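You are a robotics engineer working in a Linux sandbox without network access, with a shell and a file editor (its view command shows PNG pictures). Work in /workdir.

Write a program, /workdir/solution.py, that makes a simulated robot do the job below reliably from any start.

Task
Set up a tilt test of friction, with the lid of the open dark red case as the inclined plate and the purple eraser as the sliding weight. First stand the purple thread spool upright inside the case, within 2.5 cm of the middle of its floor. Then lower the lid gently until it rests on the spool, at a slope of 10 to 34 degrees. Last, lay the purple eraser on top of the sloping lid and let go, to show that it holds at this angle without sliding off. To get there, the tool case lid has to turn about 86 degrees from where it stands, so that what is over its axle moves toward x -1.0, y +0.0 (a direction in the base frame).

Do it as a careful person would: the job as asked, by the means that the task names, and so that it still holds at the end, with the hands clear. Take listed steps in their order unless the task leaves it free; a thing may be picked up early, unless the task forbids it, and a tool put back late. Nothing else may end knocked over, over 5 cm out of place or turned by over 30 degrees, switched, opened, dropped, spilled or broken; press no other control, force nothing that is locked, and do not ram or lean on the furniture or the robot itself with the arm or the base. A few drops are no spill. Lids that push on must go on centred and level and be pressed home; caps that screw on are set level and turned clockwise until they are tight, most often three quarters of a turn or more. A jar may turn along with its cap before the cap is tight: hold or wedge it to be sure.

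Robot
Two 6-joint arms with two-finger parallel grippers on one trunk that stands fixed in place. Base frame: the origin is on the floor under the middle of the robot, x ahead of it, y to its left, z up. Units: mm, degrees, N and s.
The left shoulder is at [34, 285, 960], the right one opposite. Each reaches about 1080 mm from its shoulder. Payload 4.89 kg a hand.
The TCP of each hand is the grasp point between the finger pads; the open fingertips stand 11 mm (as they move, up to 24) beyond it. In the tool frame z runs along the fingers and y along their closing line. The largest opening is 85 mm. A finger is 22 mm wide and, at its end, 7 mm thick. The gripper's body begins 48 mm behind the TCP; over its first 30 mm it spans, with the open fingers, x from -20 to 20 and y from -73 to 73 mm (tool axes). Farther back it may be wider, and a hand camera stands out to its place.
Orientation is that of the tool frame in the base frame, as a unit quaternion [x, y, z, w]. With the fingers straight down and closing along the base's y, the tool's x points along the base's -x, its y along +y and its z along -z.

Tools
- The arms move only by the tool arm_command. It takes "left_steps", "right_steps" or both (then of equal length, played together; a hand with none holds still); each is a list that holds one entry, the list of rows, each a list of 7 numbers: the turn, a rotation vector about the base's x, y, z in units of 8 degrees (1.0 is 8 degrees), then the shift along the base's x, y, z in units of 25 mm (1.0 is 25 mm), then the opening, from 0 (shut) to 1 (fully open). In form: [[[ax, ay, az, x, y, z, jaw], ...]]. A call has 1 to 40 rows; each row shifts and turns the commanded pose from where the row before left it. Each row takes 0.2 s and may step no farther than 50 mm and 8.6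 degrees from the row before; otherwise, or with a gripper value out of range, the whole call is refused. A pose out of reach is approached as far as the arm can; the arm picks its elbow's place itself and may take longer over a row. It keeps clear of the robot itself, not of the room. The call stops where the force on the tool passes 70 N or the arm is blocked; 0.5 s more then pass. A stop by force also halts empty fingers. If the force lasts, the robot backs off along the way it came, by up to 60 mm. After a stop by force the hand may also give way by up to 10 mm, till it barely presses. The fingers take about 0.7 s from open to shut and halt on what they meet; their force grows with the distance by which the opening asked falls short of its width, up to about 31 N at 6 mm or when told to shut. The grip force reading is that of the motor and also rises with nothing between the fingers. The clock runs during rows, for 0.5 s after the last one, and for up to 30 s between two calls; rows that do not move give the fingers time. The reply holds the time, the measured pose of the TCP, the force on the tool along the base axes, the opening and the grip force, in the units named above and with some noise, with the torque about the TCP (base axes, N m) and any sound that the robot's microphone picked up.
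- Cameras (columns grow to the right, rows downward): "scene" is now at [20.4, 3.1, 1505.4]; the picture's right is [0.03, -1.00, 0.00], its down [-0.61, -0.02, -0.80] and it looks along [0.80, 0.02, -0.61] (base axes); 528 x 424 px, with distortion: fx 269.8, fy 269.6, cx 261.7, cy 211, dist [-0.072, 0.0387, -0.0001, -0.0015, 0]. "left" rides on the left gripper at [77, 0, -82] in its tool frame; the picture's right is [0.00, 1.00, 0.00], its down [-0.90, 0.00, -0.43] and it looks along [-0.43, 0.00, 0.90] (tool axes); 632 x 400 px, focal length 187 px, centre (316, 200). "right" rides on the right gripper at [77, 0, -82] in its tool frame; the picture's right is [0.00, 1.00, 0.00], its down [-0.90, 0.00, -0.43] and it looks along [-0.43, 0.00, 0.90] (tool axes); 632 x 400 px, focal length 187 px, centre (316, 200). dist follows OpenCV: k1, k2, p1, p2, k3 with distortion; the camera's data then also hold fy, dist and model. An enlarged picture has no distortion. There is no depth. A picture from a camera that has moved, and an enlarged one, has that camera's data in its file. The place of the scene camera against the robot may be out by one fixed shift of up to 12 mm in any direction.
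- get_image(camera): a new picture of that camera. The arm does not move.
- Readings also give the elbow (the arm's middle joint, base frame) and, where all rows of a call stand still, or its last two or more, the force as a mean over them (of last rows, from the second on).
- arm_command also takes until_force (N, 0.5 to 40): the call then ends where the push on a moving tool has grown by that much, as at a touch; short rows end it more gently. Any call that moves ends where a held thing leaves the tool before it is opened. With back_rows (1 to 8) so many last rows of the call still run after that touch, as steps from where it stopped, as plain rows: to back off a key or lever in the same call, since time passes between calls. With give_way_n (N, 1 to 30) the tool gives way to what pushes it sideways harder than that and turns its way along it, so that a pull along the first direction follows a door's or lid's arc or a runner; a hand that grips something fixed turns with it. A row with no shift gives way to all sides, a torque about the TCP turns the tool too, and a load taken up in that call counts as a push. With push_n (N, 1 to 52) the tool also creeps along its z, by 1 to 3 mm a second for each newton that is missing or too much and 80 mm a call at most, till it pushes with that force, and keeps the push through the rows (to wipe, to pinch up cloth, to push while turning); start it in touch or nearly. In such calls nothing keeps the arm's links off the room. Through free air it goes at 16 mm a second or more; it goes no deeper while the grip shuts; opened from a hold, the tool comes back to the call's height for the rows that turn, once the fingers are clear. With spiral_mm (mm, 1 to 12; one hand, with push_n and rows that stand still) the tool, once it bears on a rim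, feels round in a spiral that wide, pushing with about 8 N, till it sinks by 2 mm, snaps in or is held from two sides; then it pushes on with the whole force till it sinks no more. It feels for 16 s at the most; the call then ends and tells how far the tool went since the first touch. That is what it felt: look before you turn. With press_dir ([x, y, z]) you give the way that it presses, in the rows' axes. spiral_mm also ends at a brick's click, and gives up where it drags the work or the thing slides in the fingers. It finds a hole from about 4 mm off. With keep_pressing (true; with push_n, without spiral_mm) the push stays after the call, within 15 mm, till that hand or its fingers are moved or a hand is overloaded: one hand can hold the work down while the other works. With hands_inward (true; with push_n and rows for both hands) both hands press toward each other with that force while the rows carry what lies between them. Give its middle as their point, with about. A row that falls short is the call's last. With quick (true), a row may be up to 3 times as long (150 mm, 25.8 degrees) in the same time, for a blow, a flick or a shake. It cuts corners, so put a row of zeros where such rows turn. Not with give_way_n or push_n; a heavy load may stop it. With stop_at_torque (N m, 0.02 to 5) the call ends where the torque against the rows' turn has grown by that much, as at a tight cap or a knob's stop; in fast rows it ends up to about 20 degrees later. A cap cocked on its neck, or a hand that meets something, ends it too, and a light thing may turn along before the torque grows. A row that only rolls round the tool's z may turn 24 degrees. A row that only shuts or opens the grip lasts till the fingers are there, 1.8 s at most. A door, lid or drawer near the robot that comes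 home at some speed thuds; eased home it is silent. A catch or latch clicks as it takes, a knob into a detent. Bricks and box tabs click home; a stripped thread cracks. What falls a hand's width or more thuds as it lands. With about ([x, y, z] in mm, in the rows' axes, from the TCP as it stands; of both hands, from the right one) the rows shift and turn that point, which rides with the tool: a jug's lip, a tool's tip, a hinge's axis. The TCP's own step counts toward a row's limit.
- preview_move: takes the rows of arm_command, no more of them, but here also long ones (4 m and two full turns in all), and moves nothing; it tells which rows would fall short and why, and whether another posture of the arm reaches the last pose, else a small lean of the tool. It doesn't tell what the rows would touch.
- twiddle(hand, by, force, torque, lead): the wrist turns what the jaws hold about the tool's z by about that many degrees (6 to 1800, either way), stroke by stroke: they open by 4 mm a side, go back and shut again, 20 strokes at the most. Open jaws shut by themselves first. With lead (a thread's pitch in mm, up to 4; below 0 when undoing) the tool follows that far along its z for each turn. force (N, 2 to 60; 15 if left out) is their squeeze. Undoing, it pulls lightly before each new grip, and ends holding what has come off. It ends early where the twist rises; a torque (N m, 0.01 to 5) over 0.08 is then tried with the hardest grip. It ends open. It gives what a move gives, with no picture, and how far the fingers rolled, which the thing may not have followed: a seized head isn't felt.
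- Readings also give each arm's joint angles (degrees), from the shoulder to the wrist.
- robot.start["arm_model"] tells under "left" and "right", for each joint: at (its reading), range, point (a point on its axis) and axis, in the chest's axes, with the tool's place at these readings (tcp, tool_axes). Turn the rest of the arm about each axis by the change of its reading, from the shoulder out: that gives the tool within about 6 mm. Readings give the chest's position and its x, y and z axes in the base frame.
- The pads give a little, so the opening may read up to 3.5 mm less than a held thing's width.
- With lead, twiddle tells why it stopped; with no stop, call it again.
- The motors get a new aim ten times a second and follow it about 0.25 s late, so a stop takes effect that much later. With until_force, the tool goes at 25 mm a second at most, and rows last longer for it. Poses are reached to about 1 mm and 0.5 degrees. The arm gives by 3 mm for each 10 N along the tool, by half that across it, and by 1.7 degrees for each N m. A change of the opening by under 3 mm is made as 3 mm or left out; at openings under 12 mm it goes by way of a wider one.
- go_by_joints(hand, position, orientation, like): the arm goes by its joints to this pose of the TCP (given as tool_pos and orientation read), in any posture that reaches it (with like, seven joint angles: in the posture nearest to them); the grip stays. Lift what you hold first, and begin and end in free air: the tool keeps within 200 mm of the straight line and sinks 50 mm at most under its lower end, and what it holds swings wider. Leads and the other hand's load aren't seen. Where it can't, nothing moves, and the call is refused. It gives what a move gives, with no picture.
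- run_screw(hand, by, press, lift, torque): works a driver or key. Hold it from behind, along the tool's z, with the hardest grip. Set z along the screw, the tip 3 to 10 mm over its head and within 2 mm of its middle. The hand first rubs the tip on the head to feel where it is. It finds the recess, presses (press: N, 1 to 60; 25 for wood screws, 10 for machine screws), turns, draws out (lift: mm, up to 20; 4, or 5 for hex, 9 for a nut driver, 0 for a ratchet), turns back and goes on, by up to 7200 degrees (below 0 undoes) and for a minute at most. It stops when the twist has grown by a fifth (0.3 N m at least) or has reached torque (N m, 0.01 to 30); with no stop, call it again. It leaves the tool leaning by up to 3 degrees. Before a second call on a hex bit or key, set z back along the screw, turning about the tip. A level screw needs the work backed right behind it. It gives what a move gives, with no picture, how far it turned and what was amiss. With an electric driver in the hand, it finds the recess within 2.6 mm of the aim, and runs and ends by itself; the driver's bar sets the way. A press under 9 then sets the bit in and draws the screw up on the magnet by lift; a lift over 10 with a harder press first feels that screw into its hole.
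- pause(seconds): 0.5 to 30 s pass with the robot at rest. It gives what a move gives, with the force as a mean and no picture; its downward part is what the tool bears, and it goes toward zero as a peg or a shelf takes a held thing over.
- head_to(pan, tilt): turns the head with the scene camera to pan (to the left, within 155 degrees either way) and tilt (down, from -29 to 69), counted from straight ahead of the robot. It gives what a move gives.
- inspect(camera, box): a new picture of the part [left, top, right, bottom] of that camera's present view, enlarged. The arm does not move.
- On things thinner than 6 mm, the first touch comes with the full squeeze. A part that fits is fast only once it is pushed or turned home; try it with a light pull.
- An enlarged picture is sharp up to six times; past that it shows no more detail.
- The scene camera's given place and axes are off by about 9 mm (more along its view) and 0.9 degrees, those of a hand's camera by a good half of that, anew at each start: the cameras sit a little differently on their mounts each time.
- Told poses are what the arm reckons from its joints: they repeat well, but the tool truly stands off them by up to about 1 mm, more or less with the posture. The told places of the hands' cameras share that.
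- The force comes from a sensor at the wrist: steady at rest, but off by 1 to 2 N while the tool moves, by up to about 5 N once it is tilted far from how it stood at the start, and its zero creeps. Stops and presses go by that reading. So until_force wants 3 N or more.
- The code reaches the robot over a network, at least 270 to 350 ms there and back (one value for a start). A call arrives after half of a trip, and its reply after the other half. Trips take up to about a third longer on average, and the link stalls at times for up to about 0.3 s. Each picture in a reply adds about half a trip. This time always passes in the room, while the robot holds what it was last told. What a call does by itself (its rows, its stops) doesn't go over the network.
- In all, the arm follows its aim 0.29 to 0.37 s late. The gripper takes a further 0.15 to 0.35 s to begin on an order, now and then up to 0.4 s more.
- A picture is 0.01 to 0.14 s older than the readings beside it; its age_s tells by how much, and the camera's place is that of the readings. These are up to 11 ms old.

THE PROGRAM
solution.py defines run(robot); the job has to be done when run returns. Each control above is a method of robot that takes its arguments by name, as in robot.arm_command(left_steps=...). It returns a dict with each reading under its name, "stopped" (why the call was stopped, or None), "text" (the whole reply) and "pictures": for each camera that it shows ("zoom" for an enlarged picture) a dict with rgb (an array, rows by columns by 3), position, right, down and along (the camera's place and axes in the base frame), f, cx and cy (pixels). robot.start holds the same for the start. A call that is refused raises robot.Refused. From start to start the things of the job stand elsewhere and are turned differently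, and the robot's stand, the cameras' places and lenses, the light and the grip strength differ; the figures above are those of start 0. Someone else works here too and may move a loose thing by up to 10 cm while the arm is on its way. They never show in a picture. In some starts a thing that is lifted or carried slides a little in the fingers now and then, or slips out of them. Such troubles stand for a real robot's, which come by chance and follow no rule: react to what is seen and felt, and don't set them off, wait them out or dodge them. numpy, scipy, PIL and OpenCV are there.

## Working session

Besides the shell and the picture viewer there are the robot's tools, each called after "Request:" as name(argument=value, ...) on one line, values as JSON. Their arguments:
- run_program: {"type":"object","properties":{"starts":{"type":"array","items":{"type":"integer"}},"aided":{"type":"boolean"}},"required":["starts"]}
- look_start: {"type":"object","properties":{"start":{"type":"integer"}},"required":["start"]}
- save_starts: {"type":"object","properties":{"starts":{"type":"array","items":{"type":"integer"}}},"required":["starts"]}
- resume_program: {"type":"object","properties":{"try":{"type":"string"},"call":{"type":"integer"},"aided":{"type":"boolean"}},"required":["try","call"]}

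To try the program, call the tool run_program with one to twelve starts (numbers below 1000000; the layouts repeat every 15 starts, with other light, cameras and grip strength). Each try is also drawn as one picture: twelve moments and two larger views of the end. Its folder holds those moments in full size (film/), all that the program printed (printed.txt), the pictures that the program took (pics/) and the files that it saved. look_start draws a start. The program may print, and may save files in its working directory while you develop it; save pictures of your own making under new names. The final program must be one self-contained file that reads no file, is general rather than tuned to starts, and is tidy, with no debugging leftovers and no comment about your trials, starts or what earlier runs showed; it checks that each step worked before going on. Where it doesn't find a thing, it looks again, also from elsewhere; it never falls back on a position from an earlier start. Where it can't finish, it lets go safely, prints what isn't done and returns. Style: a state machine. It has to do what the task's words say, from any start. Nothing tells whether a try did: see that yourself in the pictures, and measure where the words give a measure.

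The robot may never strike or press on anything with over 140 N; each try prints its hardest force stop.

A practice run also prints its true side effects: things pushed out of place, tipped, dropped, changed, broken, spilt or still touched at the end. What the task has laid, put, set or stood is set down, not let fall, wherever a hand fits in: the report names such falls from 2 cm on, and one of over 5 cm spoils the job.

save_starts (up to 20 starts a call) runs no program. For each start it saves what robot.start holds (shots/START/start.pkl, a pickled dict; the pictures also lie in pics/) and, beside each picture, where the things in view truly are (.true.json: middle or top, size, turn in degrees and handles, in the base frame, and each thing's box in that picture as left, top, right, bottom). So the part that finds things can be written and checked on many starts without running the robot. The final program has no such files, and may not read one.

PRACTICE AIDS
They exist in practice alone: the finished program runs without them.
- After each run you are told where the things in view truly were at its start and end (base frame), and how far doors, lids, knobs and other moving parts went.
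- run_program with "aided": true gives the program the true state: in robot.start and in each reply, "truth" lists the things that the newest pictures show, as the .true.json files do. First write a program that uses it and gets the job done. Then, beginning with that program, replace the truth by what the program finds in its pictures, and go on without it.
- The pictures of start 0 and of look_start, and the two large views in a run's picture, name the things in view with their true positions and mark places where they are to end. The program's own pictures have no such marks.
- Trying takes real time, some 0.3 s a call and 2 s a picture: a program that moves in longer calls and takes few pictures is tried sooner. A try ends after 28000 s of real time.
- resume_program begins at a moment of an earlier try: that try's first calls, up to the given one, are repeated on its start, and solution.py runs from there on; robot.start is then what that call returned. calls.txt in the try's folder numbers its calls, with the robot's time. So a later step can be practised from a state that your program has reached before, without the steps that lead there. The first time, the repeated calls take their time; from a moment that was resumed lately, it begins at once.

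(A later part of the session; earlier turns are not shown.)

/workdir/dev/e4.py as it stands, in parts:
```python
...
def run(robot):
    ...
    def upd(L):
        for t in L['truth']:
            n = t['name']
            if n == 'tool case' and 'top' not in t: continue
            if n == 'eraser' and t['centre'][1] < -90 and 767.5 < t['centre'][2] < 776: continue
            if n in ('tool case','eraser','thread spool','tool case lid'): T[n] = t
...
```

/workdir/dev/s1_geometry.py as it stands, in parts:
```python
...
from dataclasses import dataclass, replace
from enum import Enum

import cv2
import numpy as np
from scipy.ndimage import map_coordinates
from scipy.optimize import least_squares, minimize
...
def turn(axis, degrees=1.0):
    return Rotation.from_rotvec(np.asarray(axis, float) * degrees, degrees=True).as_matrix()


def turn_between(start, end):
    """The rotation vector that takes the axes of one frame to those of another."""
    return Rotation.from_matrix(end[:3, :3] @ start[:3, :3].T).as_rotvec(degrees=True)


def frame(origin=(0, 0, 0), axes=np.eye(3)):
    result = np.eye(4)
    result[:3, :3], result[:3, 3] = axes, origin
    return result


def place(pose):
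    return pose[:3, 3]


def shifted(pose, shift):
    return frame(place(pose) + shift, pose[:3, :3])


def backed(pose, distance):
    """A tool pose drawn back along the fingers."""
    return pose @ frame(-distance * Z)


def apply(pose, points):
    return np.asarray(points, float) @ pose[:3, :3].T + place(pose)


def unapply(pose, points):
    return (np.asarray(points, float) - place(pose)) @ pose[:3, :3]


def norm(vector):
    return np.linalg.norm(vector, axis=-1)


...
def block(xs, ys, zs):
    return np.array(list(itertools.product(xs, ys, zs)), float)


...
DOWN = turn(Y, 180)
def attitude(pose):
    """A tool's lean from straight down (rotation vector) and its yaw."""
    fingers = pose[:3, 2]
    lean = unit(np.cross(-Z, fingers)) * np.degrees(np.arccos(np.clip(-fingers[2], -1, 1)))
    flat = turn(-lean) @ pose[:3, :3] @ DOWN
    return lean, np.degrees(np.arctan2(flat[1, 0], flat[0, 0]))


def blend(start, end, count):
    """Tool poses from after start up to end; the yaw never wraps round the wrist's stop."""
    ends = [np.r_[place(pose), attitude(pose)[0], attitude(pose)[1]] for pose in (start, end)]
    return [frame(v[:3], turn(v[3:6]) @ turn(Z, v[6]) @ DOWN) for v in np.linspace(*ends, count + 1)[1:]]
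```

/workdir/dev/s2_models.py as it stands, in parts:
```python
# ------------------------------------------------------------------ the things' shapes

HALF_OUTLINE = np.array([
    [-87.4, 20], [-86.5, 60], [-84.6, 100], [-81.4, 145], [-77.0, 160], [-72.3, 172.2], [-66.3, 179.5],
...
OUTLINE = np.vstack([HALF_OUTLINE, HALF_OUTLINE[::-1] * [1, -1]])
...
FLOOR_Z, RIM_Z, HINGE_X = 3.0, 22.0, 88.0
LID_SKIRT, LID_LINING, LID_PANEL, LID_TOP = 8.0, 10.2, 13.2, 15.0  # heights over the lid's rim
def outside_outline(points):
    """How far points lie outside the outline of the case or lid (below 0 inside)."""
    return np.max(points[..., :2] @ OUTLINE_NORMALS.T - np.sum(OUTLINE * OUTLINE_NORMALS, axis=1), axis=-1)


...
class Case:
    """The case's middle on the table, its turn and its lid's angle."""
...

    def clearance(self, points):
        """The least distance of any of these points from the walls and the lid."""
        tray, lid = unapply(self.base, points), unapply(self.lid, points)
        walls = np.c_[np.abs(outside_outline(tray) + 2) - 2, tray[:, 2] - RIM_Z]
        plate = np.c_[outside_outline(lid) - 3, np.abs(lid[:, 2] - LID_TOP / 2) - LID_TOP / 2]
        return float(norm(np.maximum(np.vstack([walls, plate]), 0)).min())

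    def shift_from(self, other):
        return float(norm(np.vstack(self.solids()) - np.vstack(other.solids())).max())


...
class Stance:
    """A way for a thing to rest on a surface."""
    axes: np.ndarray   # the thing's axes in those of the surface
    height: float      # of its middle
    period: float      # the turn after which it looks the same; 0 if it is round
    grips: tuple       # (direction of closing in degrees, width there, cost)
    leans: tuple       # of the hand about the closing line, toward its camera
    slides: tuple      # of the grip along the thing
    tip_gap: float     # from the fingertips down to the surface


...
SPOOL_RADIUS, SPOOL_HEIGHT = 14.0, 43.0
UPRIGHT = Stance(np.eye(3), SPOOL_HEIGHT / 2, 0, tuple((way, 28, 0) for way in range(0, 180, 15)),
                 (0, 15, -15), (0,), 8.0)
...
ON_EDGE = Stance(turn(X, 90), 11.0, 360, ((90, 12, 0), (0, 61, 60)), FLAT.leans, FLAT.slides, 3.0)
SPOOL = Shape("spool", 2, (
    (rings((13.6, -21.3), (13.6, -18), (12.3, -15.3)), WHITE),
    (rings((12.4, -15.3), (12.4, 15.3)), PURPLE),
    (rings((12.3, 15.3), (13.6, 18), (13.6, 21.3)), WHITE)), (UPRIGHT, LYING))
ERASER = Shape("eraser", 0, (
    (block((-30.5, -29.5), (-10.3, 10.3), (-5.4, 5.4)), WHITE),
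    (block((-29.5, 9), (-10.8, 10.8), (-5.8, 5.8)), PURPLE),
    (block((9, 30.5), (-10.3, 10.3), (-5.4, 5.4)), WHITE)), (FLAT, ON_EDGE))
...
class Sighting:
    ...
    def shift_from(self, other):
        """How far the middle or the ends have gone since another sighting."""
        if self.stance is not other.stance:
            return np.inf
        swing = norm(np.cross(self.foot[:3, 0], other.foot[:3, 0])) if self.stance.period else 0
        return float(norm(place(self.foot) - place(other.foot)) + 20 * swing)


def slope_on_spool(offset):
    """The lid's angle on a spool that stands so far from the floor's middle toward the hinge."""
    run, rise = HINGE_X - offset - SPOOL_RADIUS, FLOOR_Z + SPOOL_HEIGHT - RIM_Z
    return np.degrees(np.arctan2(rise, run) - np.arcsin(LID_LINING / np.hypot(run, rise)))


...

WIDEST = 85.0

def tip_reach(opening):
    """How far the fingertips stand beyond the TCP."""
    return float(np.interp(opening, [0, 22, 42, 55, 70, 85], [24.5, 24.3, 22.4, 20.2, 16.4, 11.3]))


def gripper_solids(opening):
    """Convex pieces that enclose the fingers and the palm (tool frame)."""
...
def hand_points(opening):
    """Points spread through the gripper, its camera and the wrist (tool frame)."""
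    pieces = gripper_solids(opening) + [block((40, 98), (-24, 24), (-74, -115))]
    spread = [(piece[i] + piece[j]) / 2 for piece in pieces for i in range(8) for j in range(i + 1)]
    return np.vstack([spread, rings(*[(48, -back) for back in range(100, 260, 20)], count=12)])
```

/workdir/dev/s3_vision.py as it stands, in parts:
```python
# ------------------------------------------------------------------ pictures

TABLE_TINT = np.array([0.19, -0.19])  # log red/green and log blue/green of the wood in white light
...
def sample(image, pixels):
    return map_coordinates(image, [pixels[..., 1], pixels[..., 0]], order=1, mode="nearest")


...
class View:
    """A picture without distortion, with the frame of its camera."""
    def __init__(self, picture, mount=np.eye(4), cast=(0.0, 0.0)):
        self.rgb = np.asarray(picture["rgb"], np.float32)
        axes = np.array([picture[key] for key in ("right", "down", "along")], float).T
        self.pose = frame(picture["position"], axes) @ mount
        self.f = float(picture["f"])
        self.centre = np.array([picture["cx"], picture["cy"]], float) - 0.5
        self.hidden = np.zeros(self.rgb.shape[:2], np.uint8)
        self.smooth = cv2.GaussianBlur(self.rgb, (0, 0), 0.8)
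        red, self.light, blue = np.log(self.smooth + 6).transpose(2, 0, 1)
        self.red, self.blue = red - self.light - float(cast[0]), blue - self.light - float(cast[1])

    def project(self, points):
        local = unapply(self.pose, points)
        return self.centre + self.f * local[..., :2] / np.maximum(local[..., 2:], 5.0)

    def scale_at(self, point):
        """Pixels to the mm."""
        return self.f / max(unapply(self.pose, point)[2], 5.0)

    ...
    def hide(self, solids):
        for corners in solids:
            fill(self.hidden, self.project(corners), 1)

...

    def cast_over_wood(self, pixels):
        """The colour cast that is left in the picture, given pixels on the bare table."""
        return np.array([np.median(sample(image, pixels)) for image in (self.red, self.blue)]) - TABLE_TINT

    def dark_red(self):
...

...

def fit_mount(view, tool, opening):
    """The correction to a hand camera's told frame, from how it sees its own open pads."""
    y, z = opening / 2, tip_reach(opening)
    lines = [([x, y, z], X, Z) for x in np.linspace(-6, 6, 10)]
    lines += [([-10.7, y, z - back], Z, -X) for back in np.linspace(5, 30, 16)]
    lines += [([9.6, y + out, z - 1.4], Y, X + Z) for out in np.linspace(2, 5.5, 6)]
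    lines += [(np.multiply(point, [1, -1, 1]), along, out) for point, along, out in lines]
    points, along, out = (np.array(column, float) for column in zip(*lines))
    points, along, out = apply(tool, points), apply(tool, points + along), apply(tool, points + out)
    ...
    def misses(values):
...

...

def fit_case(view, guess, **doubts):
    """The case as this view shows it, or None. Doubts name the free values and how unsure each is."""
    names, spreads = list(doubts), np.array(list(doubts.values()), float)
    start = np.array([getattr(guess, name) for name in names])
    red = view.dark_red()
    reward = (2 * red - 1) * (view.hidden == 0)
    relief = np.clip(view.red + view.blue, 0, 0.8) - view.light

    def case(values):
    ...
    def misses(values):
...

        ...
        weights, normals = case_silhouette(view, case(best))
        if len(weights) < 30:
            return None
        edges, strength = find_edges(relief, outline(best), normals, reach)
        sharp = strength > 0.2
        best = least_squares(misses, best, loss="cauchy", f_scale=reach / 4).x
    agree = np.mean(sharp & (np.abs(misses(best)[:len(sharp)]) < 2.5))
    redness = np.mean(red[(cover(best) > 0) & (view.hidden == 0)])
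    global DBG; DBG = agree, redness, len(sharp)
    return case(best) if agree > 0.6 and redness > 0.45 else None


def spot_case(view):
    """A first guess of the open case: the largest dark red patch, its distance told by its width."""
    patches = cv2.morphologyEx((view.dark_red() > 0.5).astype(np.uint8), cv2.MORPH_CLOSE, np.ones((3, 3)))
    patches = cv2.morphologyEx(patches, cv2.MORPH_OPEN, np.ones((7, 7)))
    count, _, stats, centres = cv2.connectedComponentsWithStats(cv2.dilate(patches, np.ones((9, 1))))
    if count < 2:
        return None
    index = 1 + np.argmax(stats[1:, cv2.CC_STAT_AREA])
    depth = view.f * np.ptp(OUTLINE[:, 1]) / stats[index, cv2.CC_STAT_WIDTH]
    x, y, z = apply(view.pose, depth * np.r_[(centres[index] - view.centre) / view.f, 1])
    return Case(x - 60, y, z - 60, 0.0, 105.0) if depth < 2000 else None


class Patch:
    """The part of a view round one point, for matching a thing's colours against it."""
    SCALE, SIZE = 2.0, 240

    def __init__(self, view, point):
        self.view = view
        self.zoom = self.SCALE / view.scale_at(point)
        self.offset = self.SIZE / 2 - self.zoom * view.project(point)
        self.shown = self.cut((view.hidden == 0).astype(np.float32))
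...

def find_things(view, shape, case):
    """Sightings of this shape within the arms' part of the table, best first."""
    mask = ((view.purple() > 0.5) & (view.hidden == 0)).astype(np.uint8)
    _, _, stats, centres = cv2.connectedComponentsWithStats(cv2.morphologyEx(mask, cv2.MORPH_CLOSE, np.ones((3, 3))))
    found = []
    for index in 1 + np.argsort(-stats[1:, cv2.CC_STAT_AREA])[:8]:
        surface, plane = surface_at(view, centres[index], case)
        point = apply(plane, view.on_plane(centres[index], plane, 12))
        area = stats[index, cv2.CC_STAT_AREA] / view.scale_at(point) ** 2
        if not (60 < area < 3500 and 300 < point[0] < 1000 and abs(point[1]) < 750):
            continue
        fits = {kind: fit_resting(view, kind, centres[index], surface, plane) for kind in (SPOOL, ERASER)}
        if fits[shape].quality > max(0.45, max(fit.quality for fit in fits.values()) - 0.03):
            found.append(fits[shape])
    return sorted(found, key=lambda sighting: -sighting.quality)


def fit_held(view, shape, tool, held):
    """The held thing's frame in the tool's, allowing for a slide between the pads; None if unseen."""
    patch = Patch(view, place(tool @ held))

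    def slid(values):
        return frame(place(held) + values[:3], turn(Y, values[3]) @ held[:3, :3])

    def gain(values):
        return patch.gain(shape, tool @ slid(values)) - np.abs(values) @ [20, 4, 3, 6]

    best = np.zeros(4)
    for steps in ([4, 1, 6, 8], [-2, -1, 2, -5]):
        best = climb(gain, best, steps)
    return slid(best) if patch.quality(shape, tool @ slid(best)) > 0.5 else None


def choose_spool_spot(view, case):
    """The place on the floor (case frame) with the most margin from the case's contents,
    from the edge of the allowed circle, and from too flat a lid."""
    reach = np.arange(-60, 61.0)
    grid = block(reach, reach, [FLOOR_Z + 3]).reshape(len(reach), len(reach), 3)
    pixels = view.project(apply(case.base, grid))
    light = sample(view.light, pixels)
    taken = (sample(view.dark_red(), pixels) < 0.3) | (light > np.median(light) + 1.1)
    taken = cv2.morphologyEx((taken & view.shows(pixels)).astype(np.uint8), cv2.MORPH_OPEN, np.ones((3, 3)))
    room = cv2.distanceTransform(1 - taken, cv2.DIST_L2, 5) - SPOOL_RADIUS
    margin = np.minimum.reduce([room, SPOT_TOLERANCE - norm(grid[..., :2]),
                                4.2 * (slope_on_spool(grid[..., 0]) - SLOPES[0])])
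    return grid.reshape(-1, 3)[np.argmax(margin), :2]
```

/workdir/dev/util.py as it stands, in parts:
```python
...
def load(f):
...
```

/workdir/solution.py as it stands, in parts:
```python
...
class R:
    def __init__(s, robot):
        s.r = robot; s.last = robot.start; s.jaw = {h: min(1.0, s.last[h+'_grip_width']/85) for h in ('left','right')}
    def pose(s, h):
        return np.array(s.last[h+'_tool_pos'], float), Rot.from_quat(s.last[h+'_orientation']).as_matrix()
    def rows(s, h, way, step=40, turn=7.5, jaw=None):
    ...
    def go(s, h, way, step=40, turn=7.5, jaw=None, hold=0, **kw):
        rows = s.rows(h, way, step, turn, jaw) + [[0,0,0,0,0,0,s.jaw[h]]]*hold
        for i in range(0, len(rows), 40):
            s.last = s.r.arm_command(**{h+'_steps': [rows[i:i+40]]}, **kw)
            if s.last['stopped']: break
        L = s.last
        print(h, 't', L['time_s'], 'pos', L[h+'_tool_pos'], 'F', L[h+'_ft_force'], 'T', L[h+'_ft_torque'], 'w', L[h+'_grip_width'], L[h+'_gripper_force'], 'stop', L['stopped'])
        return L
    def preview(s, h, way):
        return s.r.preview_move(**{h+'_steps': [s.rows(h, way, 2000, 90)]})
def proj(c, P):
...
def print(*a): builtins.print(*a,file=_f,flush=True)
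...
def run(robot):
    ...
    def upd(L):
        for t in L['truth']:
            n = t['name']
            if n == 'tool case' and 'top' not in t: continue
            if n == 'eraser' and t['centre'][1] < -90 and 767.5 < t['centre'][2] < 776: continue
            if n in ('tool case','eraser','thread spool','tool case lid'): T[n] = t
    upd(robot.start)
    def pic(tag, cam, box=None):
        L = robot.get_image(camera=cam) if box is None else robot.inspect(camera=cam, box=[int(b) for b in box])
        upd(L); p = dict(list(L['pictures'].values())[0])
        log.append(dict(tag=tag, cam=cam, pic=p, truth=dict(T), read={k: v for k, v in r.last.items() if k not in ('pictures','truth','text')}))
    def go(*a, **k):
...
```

```bash
cd /workdir/dev && python - <<'E'
import re
s=open('s1_geometry.py').read()
s=s.replace("from enum import Enum\n","from enum import Enum, auto\n").replace("import map_coordinates","import map_coordinates, maximum_filter1d")
s=s.replace('''def blend(start, end, count):
    """Tool poses from after start up to end; the yaw never wraps round the wrist's stop."""
    ends = [np.r_[place(pose), attitude(pose)[0], attitude(pose)[1]] for pose in (start, end)]
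    return [frame(v[:3], turn(v[3:6]) @ turn(Z, v[6]) @ DOWN) for v in np.linspace(*ends, count + 1)[1:]]
''','''def blend(start, end, step, swing):
    """Tool poses after start up to end, at most step mm and swing degrees apart.
    The yaw never wraps, so the wrist doesn't wind up."""
    first, last = (np.hstack([place(pose), *attitude(pose)]) for pose in (start, end))
    change = last - first
    count = 1 + int(max(norm(change[:3]) / step, (norm(change[3:6]) + abs(change[6])) / swing))
    return [frame(v[:3], turn(v[3:6]) @ turn(Z, v[6]) @ DOWN) for v in np.linspace(first, last, count + 1)[1:]]


def near(one, other, distance, degrees):
    return norm(place(one) - place(other)) < distance and norm(turn_between(one, other)) < degrees
''')
open('s1_geometry.py','w').write(s)

s=open('s2_models.py').read()
s=s.replace('''    def clearance(self, points):
        """The least distance of any of these points from the walls and the lid."""
        tray, lid = unapply(self.base, points), unapply(self.lid, points)
        walls = np.c_[np.abs(outside_outline(tray) + 2) - 2, tray[:, 2] - RIM_Z]
''','''    def clearance(self, points, filled=False):
        """The least distance of these points from the lid and the walls (or the whole tray, if filled)."""
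        tray, lid = unapply(self.base, points), unapply(self.lid, points)
        sideways = outside_outline(tray)
        walls = np.c_[sideways if filled else np.abs(sideways + 2) - 2, tray[:, 2] - RIM_Z]
''')
s=s.replace('''    grips: tuple       # (direction of closing in degrees, width there, cost)
    leans: tuple       # of the hand about the closing line, toward its camera
    slides: tuple      # of the grip along the thing
''','''    grips: tuple       # (direction of closing, width there, offsets from the middle, cost)
    leans: tuple       # of the hand about the closing line, toward its camera; the first is preferred
''')
a=s.index("UPRIGHT = Stance"); b=s.index("SPOOL = Shape")
s=s[:a]+'''UPRIGHT = Stance(np.eye(3), SPOOL_HEIGHT / 2, 0, tuple((way, 28, (0,), 0) for way in range(0, 180, 15)),
                 (0, 15, -15), 12.0)
LYING = Stance(turn(Y, 90), SPOOL_RADIUS, 180, ((90, 27, (0,), 0),), (32, 24), 2.5)
FLAT = Stance(np.eye(3), 6.0, 360, ((90, 22, (0, -9, 9, -18, 18), 0), (0, 61, (0, -8, 8), 40)),
              (6, 0, 15, -15, 28, -28), 1.5)
ON_EDGE = Stance(turn(X, 90), 11.0, 360, ((90, 12, (0, -9, 9, -18, 18), 0), (0, 61, (0, -6, 6), 40)), FLAT.leans, 4.0)
'''+s[b:]
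a=s.index("\n    def shift_from(self, other):\n        \"\"\"How far"); b=s.index("\n\ndef slope_on_spool")
s=s[:a]+s[b:]
s=s.replace("# ------------------------------------------------------------------ the things' shapes\n\n","""# ------------------------------------------------------------------ the task and its things

SPOT_TOLERANCE = 25.0  # of the spool from the middle of the floor
SLOPES = (10.0, 34.0)  # of the lid at the end

""")
open('s2_models.py','w').write(s)

s=open('s3_vision.py').read()
s=s.replace("    global DBG; DBG = agree, redness, len(sharp)\n","")
a=s.index("def spot_case"); b=s.index("class Patch")
s=s[:a]+'''def guess_cases(view):
    """Rough guesses of the open case: large dark red patches, their distance told by their width."""
    patches = cv2.morphologyEx((view.dark_red() > 0.5).astype(np.uint8), cv2.MORPH_OPEN, np.ones((3, 3)))
    _, _, stats, centres = cv2.connectedComponentsWithStats(cv2.dilate(patches, np.ones((5, 1))))
    for index in 1 + np.argsort(-stats[1:, cv2.CC_STAT_AREA])[:6]:
        depth = view.f * 1.05 * np.ptp(OUTLINE[:, 1]) / stats[index, cv2.CC_STAT_WIDTH]
        x, y, z = apply(view.pose, depth * np.r_[(centres[index] - view.centre) / view.f, 1])
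        if depth < 1800:
            yield Case(x - 60, y, z - 60, 0.0, 105.0)


'''+s[b:]
s=s.replace('''        self.red, self.blue = red - self.light - float(cast[0]), blue - self.light - float(cast[1])
''','''        self.tints = np.array([red, blue]) - self.light
        self.red, self.blue = self.tints - np.float32(cast)[:, None, None]
''')
s=s.replace('''    def cast_over_wood(self, pixels):
        """The colour cast that is left in the picture, given pixels on the bare table."""
        return np.array([np.median(sample(image, pixels)) for image in (self.red, self.blue)]) - TABLE_TINT
''','''    def colour_cast(self, wood):
        """The picture's colour cast, given points that mostly lie on the bare table."""
        return np.array([np.median(sample(tint, self.project(wood))) for tint in self.tints]) - TABLE_TINT
''')
s=s.replace("300 < point[0] < 1000 and","300 < point[0] < case.x + 180 and")
open('s3_vision.py','w').write(s)
E
cat > s4_robot.py <<'E'
# ------------------------------------------------------------------ the robot

class Camera:
    """One of the robot's cameras, with the corrections found for it."""

    def __init__(self, robot, name):
        self.robot, self.name = robot, name
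        self.whole = View(robot.start["pictures"][name])
        self.mount, self.cast = np.eye(4), np.zeros(2)

    def look(self, point=None, radius=None):
        """A new view: the whole picture, or what lies within a radius of a point, enlarged."""
        size = np.array(self.whole.rgb.shape[1::-1], float)
        middle = half = size / 2
        if point is not None:
            half = half * np.clip(radius * self.whole.scale_at(point) / half[1], 0.2, 1)
            middle = np.clip(self.whole.project(point), half, size - half)
        box = [int(round(edge)) for edge in np.r_[middle - half, middle + half]]
        return View(self.robot.inspect(camera=self.name, box=box)["pictures"]["zoom"], self.mount, self.cast)


class Arm:
    """One arm with its gripper and camera."""

    def __init__(self, robot, side):
        self.robot, self.side, self.sign = robot, side, 1 if side == "left" else -1
        self.reading = robot.start
        self.opening = min(self.width, WIDEST)
        self.camera = Camera(robot, side)
        self.first_pose = self.pose
        self.park_pose = frame([place(self.pose)[0], 340 * self.sign, place(self.pose)[2]], DOWN)

    @property
    def pose(self):
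        axes = Rotation.from_quat(self.reading[self.side + "_orientation"]).as_matrix()
        return frame(self.reading[self.side + "_tool_pos"], axes)

    @property
    def width(self):
        return float(self.reading[self.side + "_grip_width"])

    def rows(self, path, openings, step, swing):
        rows, last = [], self.pose
        for goal, opening in zip(path, openings):
            for pose in blend(last, goal, step, swing):
                rows.append(np.r_[turn_between(last, pose) / 8, (place(pose) - place(last)) / 25, opening / WIDEST])
                last = pose
        return np.array(rows).tolist()

    def play(self, rows, **options):
        """Run the rows; True if they were stopped."""
        for first in range(0, len(rows), 40):
            self.reading = self.robot.arm_command(**{self.side + "_steps": [rows[first:first + 40]]}, **options)
            if self.reading["stopped"]:
                return True
        return False

    def move(self, path, step=45, openings=None, **options):
        """Go through the poses of a path; True if the move was stopped."""
        openings = openings or [self.opening] * len(path)
        self.opening = openings[-1]
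        return self.play(self.rows(path, openings, step, 8), **options)

    def grip(self, opening):
        self.opening = opening
        self.play([[0, 0, 0, 0, 0, 0, opening / WIDEST]] * 2)

    def reaches(self, path):
        rows = self.rows(path, [self.opening] * len(path), 2000, 60)
        return "fall short" not in self.robot.preview_move(**{self.side + "_steps": [rows]})["text"]

    def look(self, point=None, radius=None, hide_fingers=True):
        view = self.camera.look(None if point is None else apply(self.first_pose, unapply(self.pose, point)), radius)
        if hide_fingers:
            view.hide([apply(self.pose, solid) for solid in gripper_solids(self.width)])
        return view

    def calibrate(self, table_z):
        """Find the camera's true mount and colour cast; the open hand is over the bare table."""
        view = self.look(apply(self.pose, [0, 0, 2]), 42, hide_fingers=False)
        mount = fit_mount(view, self.pose, self.width)
        if mount is not None:
            wood = block(range(0, 90, 10), range(-80, 81, 10), [0]) + [*place(self.pose)[:2], table_z]
            self.camera.mount, self.camera.cast = mount, view.colour_cast(wood)
        return mount is not None


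# ------------------------------------------------------------------ planning

HOVER = 60.0     # how far back along the fingers the hand waits and looks
MAX_YAW = 136.0


def route(case, start, goal, points, height, margin):
    """Tool poses from over start to over goal that keep these points (tool frame)
    a height over the table and a margin off the case."""
    line, levels = [start] + blend(start, goal, 30, 7.5), []
    for pose in line:
        spread = apply(pose, points)
        lift = max(0.0, case.z + height - spread[:, 2].min())
        while case.clearance(spread + lift * Z, filled=True) < margin:
            lift += 3
        levels.append(place(pose)[2] + lift)
    levels = maximum_filter1d(levels, 3)
    levels = np.minimum(np.maximum.accumulate(levels), np.maximum.accumulate(levels[::-1])[::-1])
    return [shifted(pose, (level - place(pose)[2]) * Z) for pose, level in zip(line, levels)]


@dataclass(frozen=True, eq=False)
class Grasp:
    tool: np.ndarray
    width: float    # of the thing between the pads
    opening: float  # to come down with
    cost: float


def grasps(thing, case):
    """The ways to take a thing without meeting the case."""
    stance = thing.stance
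    for (way, width, offsets, cost), spare in itertools.product(stance.grips, (20, 9)):
        swept = np.vstack([hand_points(width + spare) - back * Z for back in (0, 20, 40)])
        for flip, lean, offset in itertools.product((-90, 90), stance.leans, offsets):
            slant = np.radians(lean)
            height = stance.tip_gap + tip_reach(width) * np.cos(slant) + FINGER_WIDTH / 2 * abs(np.sin(slant))
            tcp = [offset - (height - stance.height) * np.tan(slant), 0, height]
            tool = thing.foot @ frame(axes=turn(Z, way + flip)) @ frame(tcp, turn(Y, -lean) @ DOWN)
            yaw = abs(attitude(tool)[1])
            room = np.inf if thing.surface == "lid" else case.clearance(apply(tool, swept))
            if yaw < MAX_YAW and room > 0:
                awkward = yaw / 3 + abs(lean - stance.leans[0]) + abs(offset) - spare + 8 * max(0, 8 - room)
                yield Grasp(tool, width, width + spare, cost + awkward)


def placings(foot, stance, held, side):
    """Tool poses that rest the held thing on a foot, each with its cost; the wrist likes to
    lean toward the robot and to its own side."""
    for yaw, flip in itertools.product(range(0, 360, 15), (0, 180)):
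        tool = foot @ frame(stance.height * Z, turn(Z, yaw) @ turn(X, flip) @ stance.axes) @ np.linalg.inv(held)
        lean, tool_yaw = attitude(tool)
        if norm(lean) < 70 and abs(tool_yaw) < MAX_YAW:
            yield abs(tool_yaw) - 200 * tool[0, 2] + 40 * side * tool[1, 2], tool


def lid_cage(case, angle):
    """The tool's pose and opening that keep the lid's free edge loosely between the fingers.
    The hand tilts as the lid sinks and draws slowly outward, so as never to push on the hinge."""
    tilt = np.interp(angle, [18, 68], [64, 22])
    overlap = np.interp(angle, [18, 68, 112], [21, 16, 26])
    opening = max(np.interp(angle, [18, 68], [28, 24]), np.interp(angle - case.angle, [-26, 4], [24, 46]))
    edge = apply(replace(case, angle=angle).lid, [-81.5, -92, 9])
    axes = turn(Z, case.yaw) @ turn(Y, -tilt) @ turn(Z, 90) @ DOWN
    return frame(edge, axes) @ frame([0, opening / 2, overlap - tip_reach(opening)]), float(opening)


E
cat > s5_job.py <<'E'
# ------------------------------------------------------------------ the job

TOUCH = 3.5       # N; what counts as a touch
MAX_VISITS = 24   # to any one state
STEPS = ("stand the spool in the case", "lower the lid onto the spool", "lay the eraser on the lid")


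class State(Enum):
    SURVEY = auto()
    CALIBRATE = auto()
    MEASURE_CASE = auto()
    FIND = auto()
    APPROACH = auto()
    AIM = auto()
    GRASP = auto()
    CARRY = auto()
    SET_DOWN = auto()
    PUT_BACK = auto()
    CHECK_SPOOL = auto()
    REACH_LID = auto()
    LOWER_LID = auto()
    CHECK_LID = auto()
    CHECK_ERASER = auto()
    DONE = auto()
    GIVE_UP = auto()


class Job:
    """The state machine: each state is the method of its name and returns the next state."""

    def __init__(self, robot):
        self.robot = robot
        self.scene = Camera(robot, "scene")
        self.left, self.right = Arm(robot, "left"), Arm(robot, "right")
        self.arm = self.right   # at work; the other one is parked
        self.steps_done = 0
        self.case = None
        self.spot = None        # for the spool, in the case's frame
        self.slope = None       # that the lid should have on the spool
        self.where = None       # to look for the thing
        self.thing = None       # its latest sighting
        self.home = None        # its last foot on the table
        self.hold = None        # the grasp chosen for it
        self.held = None        # its frame in the tool's, while it is held
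        self.goal = None        # the tool pose that sets it down
        self.misses = []        # places where it seemed to be but wasn't
        self.blocked = []       # tool poses at which a grasp failed

    def run(self):
        state, visits = State.SURVEY, Counter()
        while state not in (State.DONE, State.GIVE_UP):
            visits[state] += 1
            if visits[state] > MAX_VISITS:
                state = self.setback(f"{state.name} has been tried too often", State.GIVE_UP)
                continue
            try:
                state = getattr(self, state.name.lower())()
            except self.robot.Refused as refusal:
                state = self.setback(f"a call was refused ({refusal})", State.GIVE_UP)
        if state is State.DONE:
            print(f"Done: the eraser holds on the lid at {self.slope:.0f} degrees.")
        else:
            self.give_up()

    # -------------------------------------------------------------- states

    def survey(self):
        """Find the case with the head's camera, turning the head if need be."""
        for arm in (self.left, self.right):
            arm.move([arm.park_pose])
        for gaze in (None, (0, 40), (30, 40), (-30, 40)):
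            if gaze:
                self.robot.head_to(pan=gaze[0], tilt=gaze[1])
            self.scene.whole = View(self.robot.get_image(camera="scene")["pictures"]["scene"])
            for guess in guess_cases(self.scene.whole):
                wood = apply(guess.base, block(range(-200, -120, 10), range(-300, 301, 20), [0]))
                self.scene.cast = self.scene.whole.colour_cast(wood)
                view = self.scene.look(apply(guess.base, [40, 0, 40]), 250)
                self.case = fit_case(view, guess, x=30, y=20, z=30, yaw=3, angle=5)
                if self.case:
                    return State.CALIBRATE
        return self.setback("the case isn't to be seen", State.GIVE_UP)

    def calibrate(self):
        """Calibrate both hand cameras over the bare table in front of the case."""
        for arm in (self.left, self.right):
            self.take(arm)
            for x, y, z in ((-216, 330, 130), (-240, 230, 110), (-200, 430, 150), (-280, 100, 110)):
                self.travel(frame(place(self.case.base) + [x, y * arm.sign, z], DOWN))
                if arm.calibrate(self.case.z):
                    break
            else:
                return self.setback(f"the {arm.side} camera doesn't show its fingers", State.GIVE_UP)
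        return State.MEASURE_CASE

    def measure_case(self):
        """Measure the open case from above and choose the spool's place in it."""
        for view in self.overviews():
            case = fit_case(view, self.case, x=20, y=20, z=20, yaw=3, angle=4)
            if case:
                self.case, self.spot = case, choose_spool_spot(view, case)
                return State.FIND
        return self.setback("the case can't be measured", State.GIVE_UP)

    def find(self):
        """Search for the thing whose turn it is."""
        for view in self.search_views():
            for thing in find_things(view, self.shape, self.case):
                self.where = place(thing.pose)
                if all(norm(self.where - miss) > 40 for miss in self.misses):
                    return State.APPROACH
        if self.misses:
            self.misses = []
            return State.FIND
        return self.setback(f"the {self.shape.name} isn't to be seen", State.GIVE_UP)

    def approach(self):
        """Bring the nearer hand's camera over the place where the thing should be."""
        if abs(self.where[1] - self.case.y) > 120:
            self.take(self.left if self.where[1] > self.case.y else self.right)
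        for offset in ([-55, 0, 115], [-20, 60 * self.arm.sign, 150]):
            self.travel(frame(self.where + offset, DOWN))
            if self.see(110):
                return State.AIM
        self.misses.append(self.where)
        return self.setback(f"the {self.shape.name} isn't where it was expected", State.FIND)

    def aim(self):
        """Hover over the thing until a new look agrees with the one before."""
        self.hold = self.choose_grasp()
        if self.hold:
            self.travel(backed(self.hold.tool, HOVER), self.hold.opening)
            if not self.see(60):
                return State.APPROACH
            self.hold = self.choose_grasp()
        if not self.hold:
            return self.setback(f"there is no way to take the {self.shape.name}", State.APPROACH)
        return State.GRASP if self.lined_up(self.hold) else State.AIM

    def grasp(self):
        """Come down round the thing, see that it lies between the pads, and shut."""
        arm, hold = self.arm, self.hold
        planned = np.linalg.inv(hold.tool) @ self.thing.pose
        if arm.move([hold.tool], step=5, until_force=TOUCH):
            arm.move([backed(arm.pose, 3)])
        if near(arm.pose, hold.tool, 7, 5) and self.see(45):
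            seen = unapply(arm.pose, self.where)
            if norm(seen - place(planned)) < 8:
                arm.grip(0)
                if self.holding():
                    self.held = frame(seen * [1, 0, 1], planned[:3, :3])
                    self.misses, self.blocked = [], []
                    return State.PUT_BACK if self.thing.stance is LYING else State.CARRY
                arm.grip(hold.opening)
        self.blocked.append(hold.tool)
        arm.move([backed(hold.tool, HOVER)], step=15)
        return self.setback(f"the {self.shape.name} wasn't caught", State.APPROACH)

    def carry(self):
        """Bring the thing over its place, and look there how it and the case now stand."""
        self.goal = self.choose_goal()
        if self.goal is None:
            return self.setback(f"the place for the {self.shape.name} is out of reach", State.PUT_BACK)
        if not self.carry_over(self.goal):
            return self.lost()
        lid_doubt = {"angle": 2} if self.shape is ERASER else {}
        view = self.arm.look()
        case = (fit_case(view, self.case, x=8, y=8, yaw=2, **lid_doubt)
                or fit_case(view, self.case, x=50, y=50, yaw=15))
        if not case:
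            return self.setback("the case isn't where it was", State.PUT_BACK)
        self.case = case
        self.goal = self.choose_goal()
        return State.SET_DOWN if self.goal is not None and self.is_over(self.goal) else State.CARRY

    def set_down(self):
        """Lower the thing until it bears, and let go."""
        if not self.lower_onto(self.goal):
            return self.setback("no proper touch was felt", State.CARRY) if self.holding() else self.lost()
        self.release()
        return State.CHECK_SPOOL if self.shape is SPOOL else State.CHECK_ERASER

    def put_back(self):
        """Set the thing back on the table, the spool upright, to take it anew."""
        self.goal = self.choose_placing([self.home])
        if self.goal is None:
            return self.setback(f"the {self.shape.name} can't be put back", State.GIVE_UP)
        if not self.carry_over(self.goal):
            return self.lost()
        self.goal = self.choose_placing([self.home])
        if self.goal is None or not self.is_over(self.goal) or not self.lower_onto(self.goal):
            return State.PUT_BACK if self.holding() else self.lost()
        self.release()
        return State.MEASURE_CASE if self.shape is SPOOL else State.CHECK_LID

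    def check_spool(self):
        """See that the spool stands where the lid will get its slope."""
        if not self.see(60):
            return State.APPROACH
        if not self.spool_stands_well():
            return self.setback("the spool doesn't stand as it should", State.AIM)
        self.steps_done = 1
        return State.REACH_LID

    def reach_lid(self):
        """Hover at the lid's free edge and see that nothing has moved."""
        self.take(self.right)
        first = self.case.angle + 4
        pose, opening = lid_cage(self.case, first)
        if not self.arm.reaches([lid_cage(self.case, angle)[0] for angle in np.linspace(first, 10, 6)]):
            return self.setback("the lid is out of reach", State.GIVE_UP)
        self.travel(backed(pose, 45), opening)
        if self.see(60) and not self.spool_stands_well():
            self.steps_done = 0
            return self.setback("the spool has moved", State.MEASURE_CASE)
        case = fit_case(self.arm.look(), self.case, x=6, y=6, yaw=2, angle=3)
        if not case or case.shift_from(self.case) > 12:
            self.steps_done = 0
            return self.setback("the lid isn't where it was", State.MEASURE_CASE)
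        return State.LOWER_LID

    def lower_lid(self):
        """Lead the lid down its arc until it is felt to bear, and slip off its edge."""
        arm = self.arm
        angles = np.r_[np.arange(self.case.angle + 4, 25, -1.5), np.arange(24, 5, -0.65)]
        poses, openings = zip(*(lid_cage(self.case, angle) for angle in angles))
        if arm.move(poses[:1], step=5, until_force=4):
            arm.move([backed(poses[0], 45)], step=15)
            return self.setback("the fingers met the lid's edge", State.CHECK_LID)
        index, bears = 0, False
        while index < len(poses) - 1 and not bears:
            before, leg = index, slice(index + 1, index + 21)
            stopped = arm.move(poses[leg], openings=openings[leg], until_force=4)
            index = int(np.argmin([norm(place(pose) - place(arm.pose)) for pose in poses]))
            bears = index <= before + 1 or (stopped and angles[index] < self.slope + 7)
        eased = shifted(arm.pose, 4 * Z)
        arm.move([eased, backed(eased, 45)], step=8)
        self.case = replace(self.case, angle=angles[index] - 3)
        return State.CHECK_LID

    def check_lid(self):
        """Measure the lid's slope from above."""
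        for view in self.overviews():
            case = (fit_case(view, self.case, x=10, y=10, yaw=3, angle=3)
                    or fit_case(view, replace(self.case, angle=100), x=20, y=20, yaw=3, angle=8))
            if not case:
                continue
            self.case = case
            if case.angle > 70:
                return self.setback("the lid still stands", State.REACH_LID)
            if abs(case.angle - self.slope) < 3:
                self.steps_done = 2
                return State.FIND
        self.steps_done = 1
        return self.setback("the lid doesn't rest on the spool", State.GIVE_UP)

    def check_eraser(self):
        """See that the eraser stays where it was laid, also once the hand is clear."""
        laid = self.where
        self.robot.pause(seconds=2)
        if not self.see(60) or self.thing.surface != "lid" or norm(self.where - laid) > 12:
            return self.setback("the eraser didn't stay where it was laid", State.CHECK_LID)
        self.travel(self.arm.park_pose)
        seen = find_things(self.scene.look(self.where, 200), ERASER, self.case)
        if not any(norm(place(thing.pose) - self.where) < 70 for thing in seen):
            return self.setback("the eraser is no longer seen on the lid", State.CHECK_LID)
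        self.steps_done = 3
        return State.DONE

    def give_up(self):
        """Set down whatever is held, clear the hand and tell what is left."""
        try:
            if self.held is not None and self.holding():
                goal = shifted(self.arm.pose, place(self.home) - place(self.arm.pose @ self.held))
                self.carry_over(goal)
                self.arm.move([goal], step=2, until_force=TOUCH)
                self.release()
            if self.case:
                self.travel(self.arm.park_pose)
        except self.robot.Refused as refusal:
            print(f"The hand couldn't be cleared ({refusal}).")
        print("Not done: " + "; ".join(STEPS[self.steps_done:]) + ".")

    # -------------------------------------------------------------- what the states share

    @property
    def shape(self):
        return SPOOL if self.steps_done < 2 else ERASER

    @staticmethod
    def setback(what, state):
        print(f"Setback: {what}; next is {state.name}.")
        return state

    def take(self, arm):
        if arm is not self.arm:
            self.travel(self.arm.park_pose)
            self.arm = arm

    def travel(self, goal, opening=WIDEST):
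        """Move the empty hand; its opening changes only once it has risen."""
        arm = self.arm
        if not near(arm.pose, goal, 2, 1) or opening != arm.opening:
            path = route(self.case, arm.pose, goal, hand_points(max(opening, arm.opening)), 55, 25) + [goal]
            arm.move(path + [goal], openings=[arm.opening] + [opening] * len(path))
            if abs(arm.width - opening) > 3:
                arm.grip(opening)

    def overviews(self):
        for x, z, lean in ((-90, 190, 10), (-60, 160, 0), (-140, 220, 20)):
            self.travel(self.case.base @ frame([x, 0, z], turn(Y, -lean) @ DOWN))
            yield self.arm.look()

    def search_views(self):
        """Views of the whole work area, first from the head, then from the hands."""
        self.travel(self.arm.park_pose)
        for y in (-330, 330, 0):
            yield self.scene.look(place(self.case.base) + [-60, y, 20], 250)
        for arm, y in itertools.product((self.right, self.left), (60, 260, 450)):
            self.take(arm)
            self.travel(frame(place(self.case.base) + [-100, y * arm.sign, 180], DOWN))
            yield arm.look()

    def see(self, radius):
        """Look for the thing with the hand's camera, closely first; True if it is seen."""
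        for point in (self.where, None):
            found = find_things(self.arm.look(point, radius), self.shape, self.case)
            if found:
                self.thing, self.where = found[0], place(found[0].pose)
                if self.thing.surface == "table" and (self.home is None or self.thing.stance is not LYING):
                    self.home = self.thing.foot
                return True
        return False

    def spool_stands_well(self):
        offset = unapply(self.case.base, self.where)[:2]
        self.slope = slope_on_spool(offset[0])
        return (self.thing.stance is UPRIGHT and norm(offset) < SPOT_TOLERANCE - 3
                and SLOPES[0] + 0.6 < self.slope < SLOPES[1])

    def lined_up(self, hold):
        return near(self.arm.pose, backed(hold.tool, HOVER), 5, 5) and hold.opening == self.arm.opening

    def choose_grasp(self):
        def cost(hold):
            failures = sum(near(hold.tool, tool, 6, 20) for tool in self.blocked)
            return hold.cost + 25 * failures - 15 * self.lined_up(hold)

        ranked = sorted(grasps(self.thing, self.case), key=cost)[:40]
        return next((hold for hold in ranked if self.arm.reaches([backed(hold.tool, HOVER), hold.tool])), None)

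    def choose_goal(self):
        if self.shape is SPOOL:
            return self.choose_placing([self.case.base @ frame([*self.spot, FLOOR_Z])])
        return self.choose_placing([self.case.lid @ frame([x, y * self.arm.sign, LID_PANEL])
                                    for x, y in ((0, 0), (-10, 25), (-20, 55), (-25, 90))])

    def choose_placing(self, feet):
        """The best tool pose in reach that rests the held thing on the first possible one of these feet."""
        stance = UPRIGHT if self.shape is SPOOL else self.thing.stance
        hand = hand_points(self.hold.opening)
        for foot in feet:
            options = [(cost - 15 * self.is_over(tool), tool)
                       for cost, tool in placings(foot, stance, self.held, self.arm.sign)
                       if self.case.clearance(apply(shifted(tool, 10 * Z), hand)) > 4]
            for _, tool in sorted(options, key=lambda option: option[0])[:8]:
                if self.arm.reaches([shifted(tool, [8, 0, 40]), shifted(tool, [8, 0, -10])]):
                    return tool
        return None

    def is_over(self, goal):
        return near(shifted(goal, (place(self.arm.pose) - place(goal)) * Z), self.arm.pose, 5, 5)

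    def holding(self):
        return abs(self.arm.width - self.hold.width) < 4.5

    def look_at_held(self):
        view = self.arm.look(place(self.arm.pose @ self.held), 45, hide_fingers=False)
        slid = fit_held(view, self.shape, self.arm.pose, self.held)
        if slid is not None:
            self.held = slid

    def carry_over(self, goal):
        """Carry the thing, low, to over a goal; False if it leaves the fingers."""
        points = np.vstack([hand_points(self.arm.width), apply(self.held, self.shape.corners)])
        self.arm.move(route(self.case, self.arm.pose, goal, points, 20, 13), step=18)
        if self.holding():
            self.look_at_held()
        return self.holding()

    def lower_onto(self, goal):
        """Lower the thing until it touches; True if it then rests where the goal would have it."""
        arm, rest = self.arm, goal @ self.held
        touched = (arm.move([shifted(goal, 9 * Z)], step=5, until_force=TOUCH)
                   or arm.move([shifted(goal, -12 * Z)], step=1.5, until_force=TOUCH))
        if not touched or not self.holding():
            return False
        self.look_at_held()
        return near(arm.pose @ self.held, rest, 8, 10)

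    def release(self):
        self.where, self.held = place(self.arm.pose @ self.held), None
        self.arm.grip(min(self.hold.width + 20, WIDEST))
        self.arm.move([backed(self.arm.pose, HOVER)], step=15)

    def lost(self):
        self.where, self.held = place(self.arm.pose @ self.held), None
        return self.setback(f"the {self.shape.name} slipped out of the fingers", State.APPROACH)


def run(robot):
    Job(robot).run()
E
sed -i 's/^WIDEST = 85.0$/WIDEST, FINGER_WIDTH = 85.0, 22.0/' s2_models.py
cat > trace.py <<'E'


# ---- development tracing (not part of the final file)
import pickle, traceback
_plain_run = run
def run(robot):
    f = open('out.txt', 'w'); np.set_printoptions(precision=1, suppress=True, linewidth=200)
    T = {}; log = []; cur = ['']; last = [robot.start]
    def P(*a): print(*a, file=f, flush=True)
    def upd(L):
        for t in L.get('truth', []) or []:
            n = t['name']
            if n == 'tool case' and 'top' not in t: continue
            if n == 'eraser' and max(t.get('size', [62])) < 55: continue
            if n in ('tool case', 'eraser', 'thread spool', 'tool case lid'): T[n] = t
    upd(robot.start)
    class W:
        start = robot.start; Refused = robot.Refused
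        def __getattr__(s, name):
            def call(**kw):
                L = getattr(robot, name)(**kw); upd(L)
                if name == 'arm_command':
                    h = 'left' if 'left_steps' in kw else 'right'; last[0] = L
                    P('     ', h, len(kw[h+'_steps'][0]), 't', L['time_s'], L[h+'_tool_pos'], 'F', L[h+'_ft_force'], 'w', L[h+'_grip_width'], (L['stopped'] or '')[:90], [l for l in L['text'].split('\n') if 'sound' in l or 'heard' in l] or '')
                elif name == 'preview_move':
                    if 'every row' not in L['text']: P('      preview', L['text'][:100].replace('\n', ' '))
                elif name in ('inspect', 'get_image'):
                    cam = kw['camera']; c = job.scene if cam == 'scene' else getattr(job, cam).camera
                    log.append(dict(tag=cur[0], cam=cam, pic=dict(list(L['pictures'].values())[0]), truth=dict(T), mount=c.mount, cast=c.cast, case=job.case and tuple(vars(job.case).values()), held=job.held, steps=job.steps_done,
                                    read={k: v for k, v in last[0].items() if k not in ('pictures', 'truth', 'text')}))
                    P('      pic', len(log)-1, kw)
                return L
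            return call
    job = Job(W())
    def wrap(name, fmt):
        g = globals()[name]
        def w(*a, **k):
            r = g(*a, **k); P('   ', name, fmt(r, a)); return r
        globals()[name] = w
    def tr(n): return (T[n].get('top') or T[n].get('centre'), T[n].get('yaw'), T[n].get('tilt'), T[n].get('now')) if n in T else ''
    def tn(sh): return tr('thread spool' if sh is SPOOL else 'eraser')
    wrap('fit_case', lambda r, a: (r and np.array(list(vars(r).values())), tr('tool case'), T.get('tool case lid', {}).get('now')))
    wrap('find_things', lambda r, a: ([(place(s.pose), s.surface, s.shape.stances.index(s.stance), round(float(np.degrees(np.arctan2(s.foot[1,0], s.foot[0,0])))), round(s.quality, 2)) for s in r], tn(a[1])))
    wrap('fit_held', lambda r, a: None if r is None else (place(r), turn_between(a[3], r)[1].round(1), place(a[2] @ r), tn(a[1])))
    wrap('fit_mount', lambda r, a: None if r is None else place(r))
    wrap('choose_spool_spot', lambda r, a: r)
    for st in State:
        n = st.name.lower()
        if hasattr(job, n):
            def m(g=getattr(job, n), n=n):
                cur[0] = n; P(n.upper()); return g()
            setattr(job, n, m)
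    sb = job.setback
    job.setback = lambda what, state: (P('  !!', what), sb(what, state))[1]
    if 'meddle' in globals(): meddle(job, P, T)
    try: job.run()
    except Exception: P(traceback.format_exc()); raise
    finally: pickle.dump(log, open('log.pkl', 'wb'))
E
cat > build.sh <<'E'
cd /workdir/dev; python - "$@" <<'F'
import sys
parts=[open(f).read().strip('\n') for f in ['s1_geometry.py','s2_models.py','s3_vision.py','s4_robot.py','s5_job.py']+sys.argv[1:]]
open('/workdir/solution.py','w').write('\n\n\n'.join(parts)+'\n')
F
python -c "import sys; sys.path.insert(0,'/workdir'); import solution"; rm -rf /workdir/__pycache__; wc -l /workdir/solution.py
E
mv trace.py tracing.py; bash build.sh tracing.py
python - <<'E'
import sys,pickle,json,glob; sys.path.insert(0,'/workdir'); sys.dont_write_bytecode=True
from solution import *
np.set_printoptions(precision=0,suppress=True)
for s in range(20):
    st=pickle.load(open(f'/workdir/shots/{s}/start.pkl','rb'))
    J=json.load(open(glob.glob(f'/workdir/shots/{s}/**/*scene.true.json',recursive=True)[0])); J=J if isinstance(J,list) else J['things']
    c=[t for t in J if t['name']=='tool case' and 'top' in t][0]['top']
    print(s,[np.array([g.x,g.y,g.z])-c for g in guess_cases(View(st['pictures']['scene']))],[t['size'] for t in J if t['name']=='eraser'], st['left_tool_pos'], st['right_tool_pos'])
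E
```

```text
1179 /workdir/solution.py
0 [array([ -5., -18.,  33.])] [[62.0, 22.0, 12.0]] [526.2, 193.2, 1177.7] [503.3, -247.9, 1161.5]
1 [array([31., 13.,  1.])] [[62.0, 22.0, 12.0], [62.0, 22.0, 12.0]] [519.2, 212.6, 1109.1] [529.6, -183.4, 1134.1]
2 [array([21., -5., 25.])] [[62.0, 22.0, 12.0]] [624.8, 218.2, 1120.3] [526.4, -191.6, 1141.4]
3 [array([-20.,  -8.,  26.])] [[62.0, 22.0, 12.0]] [520.0, 208.5, 1134.8] [533.3, -289.8, 1173.9]
4 [array([ 6.,  2., 11.])] [[62.0, 22.0, 12.0]] [540.1, 153.3, 1118.7] [522.6, -202.6, 1176.4]
5 [array([-31.,   1.,  35.])] [[62.0, 22.0, 12.0], [62.0, 22.0, 12.0]] [529.6, 182.2, 1176.7] [623.7, -331.9, 1108.0]
6 [array([-5., 11., 28.])] [[62.0, 22.0, 12.0], [62.0, 22.0, 12.0]] [459.4, 117.7, 1177.5] [509.4, -234.8, 1105.7]
7 [array([-14.,  15.,  17.])] [[62.0, 22.0, 12.0]] [626.9, 217.7, 1094.1] [573.0, -274.0, 1183.7]
8 [array([ 26., -15.,  -4.])] [[62.0, 22.0, 12.0]] [632.0, 277.9, 1109.8] [519.8, -210.3, 1133.4]
9 [array([  4., -12.,  11.])] [[62.0, 22.0, 12.0]] [523.9, 199.4, 1144.4] [527.3, -190.0, 1187.8]
10 [array([ 18., -25.,  21.])] [[62.0, 22.0, 12.0]] [532.9, 173.7, 1143.8] [534.4, -320.9, 1158.9]
11 [array([-25.,  -2.,  10.])] [[62.0, 22.0, 12.0], [62.0, 22.0, 12.0]] [516.4, 218.8, 1172.0] [526.6, -191.5, 1095.2]
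12 [array([-39.,   1.,  57.])] [[62.0, 22.0, 12.0], [62.0, 22.0, 12.0]] [505.9, 242.1, 1182.7] [608.4, -258.2, 1115.5]
13 [array([ 6.,  1., -3.])] [[62.0, 22.0, 12.0], [62.0, 22.0, 12.0]] [462.3, 106.6, 1175.4] [534.3, -327.9, 1118.9]
14 [array([-1., 24.,  3.])] [[62.0, 22.0, 12.0]] [652.4, 308.1, 1116.5] [492.7, -267.0, 1190.0]
15 [array([-20.,  -5.,  25.])] [[62.0, 22.0, 12.0]] [596.6, 256.3, 1118.3] [510.5, -231.6, 1170.4]
16 [array([-18.,  -5.,  15.])] [[62.0, 22.0, 12.0]] [586.9, 286.1, 1173.3] [503.1, -247.4, 1200.9]
17 [array([-38.,  -2.,  41.])] [[62.0, 22.0, 12.0]] [599.8, 275.6, 1122.5] [514.7, -223.1, 1145.2]
18 [array([  2., -14.,  34.])] [[62.0, 22.0, 12.0]] [592.4, 246.3, 1127.8] [533.4, -322.3, 1162.4]
19 [array([11., 13.,  8.])] [[62.0, 22.0, 12.0], [62.0, 22.0, 12.0]] [530.3, 181.2, 1094.9] [524.2, -197.5, 1153.0]
```

```bash
cd /workdir/dev && python - <<'E'
s=open('tracing.py').read()
s=s.replace("if n == 'eraser' and max(t.get('size', [62])) < 55: continue","if n == 'eraser' and t['centre'][1] < -90 and 767.5 < t['centre'][2] < 776: continue")
open('tracing.py','w').write(s)
E
bash build.sh tracing.py
```

```text
1179 /workdir/solution.py
```

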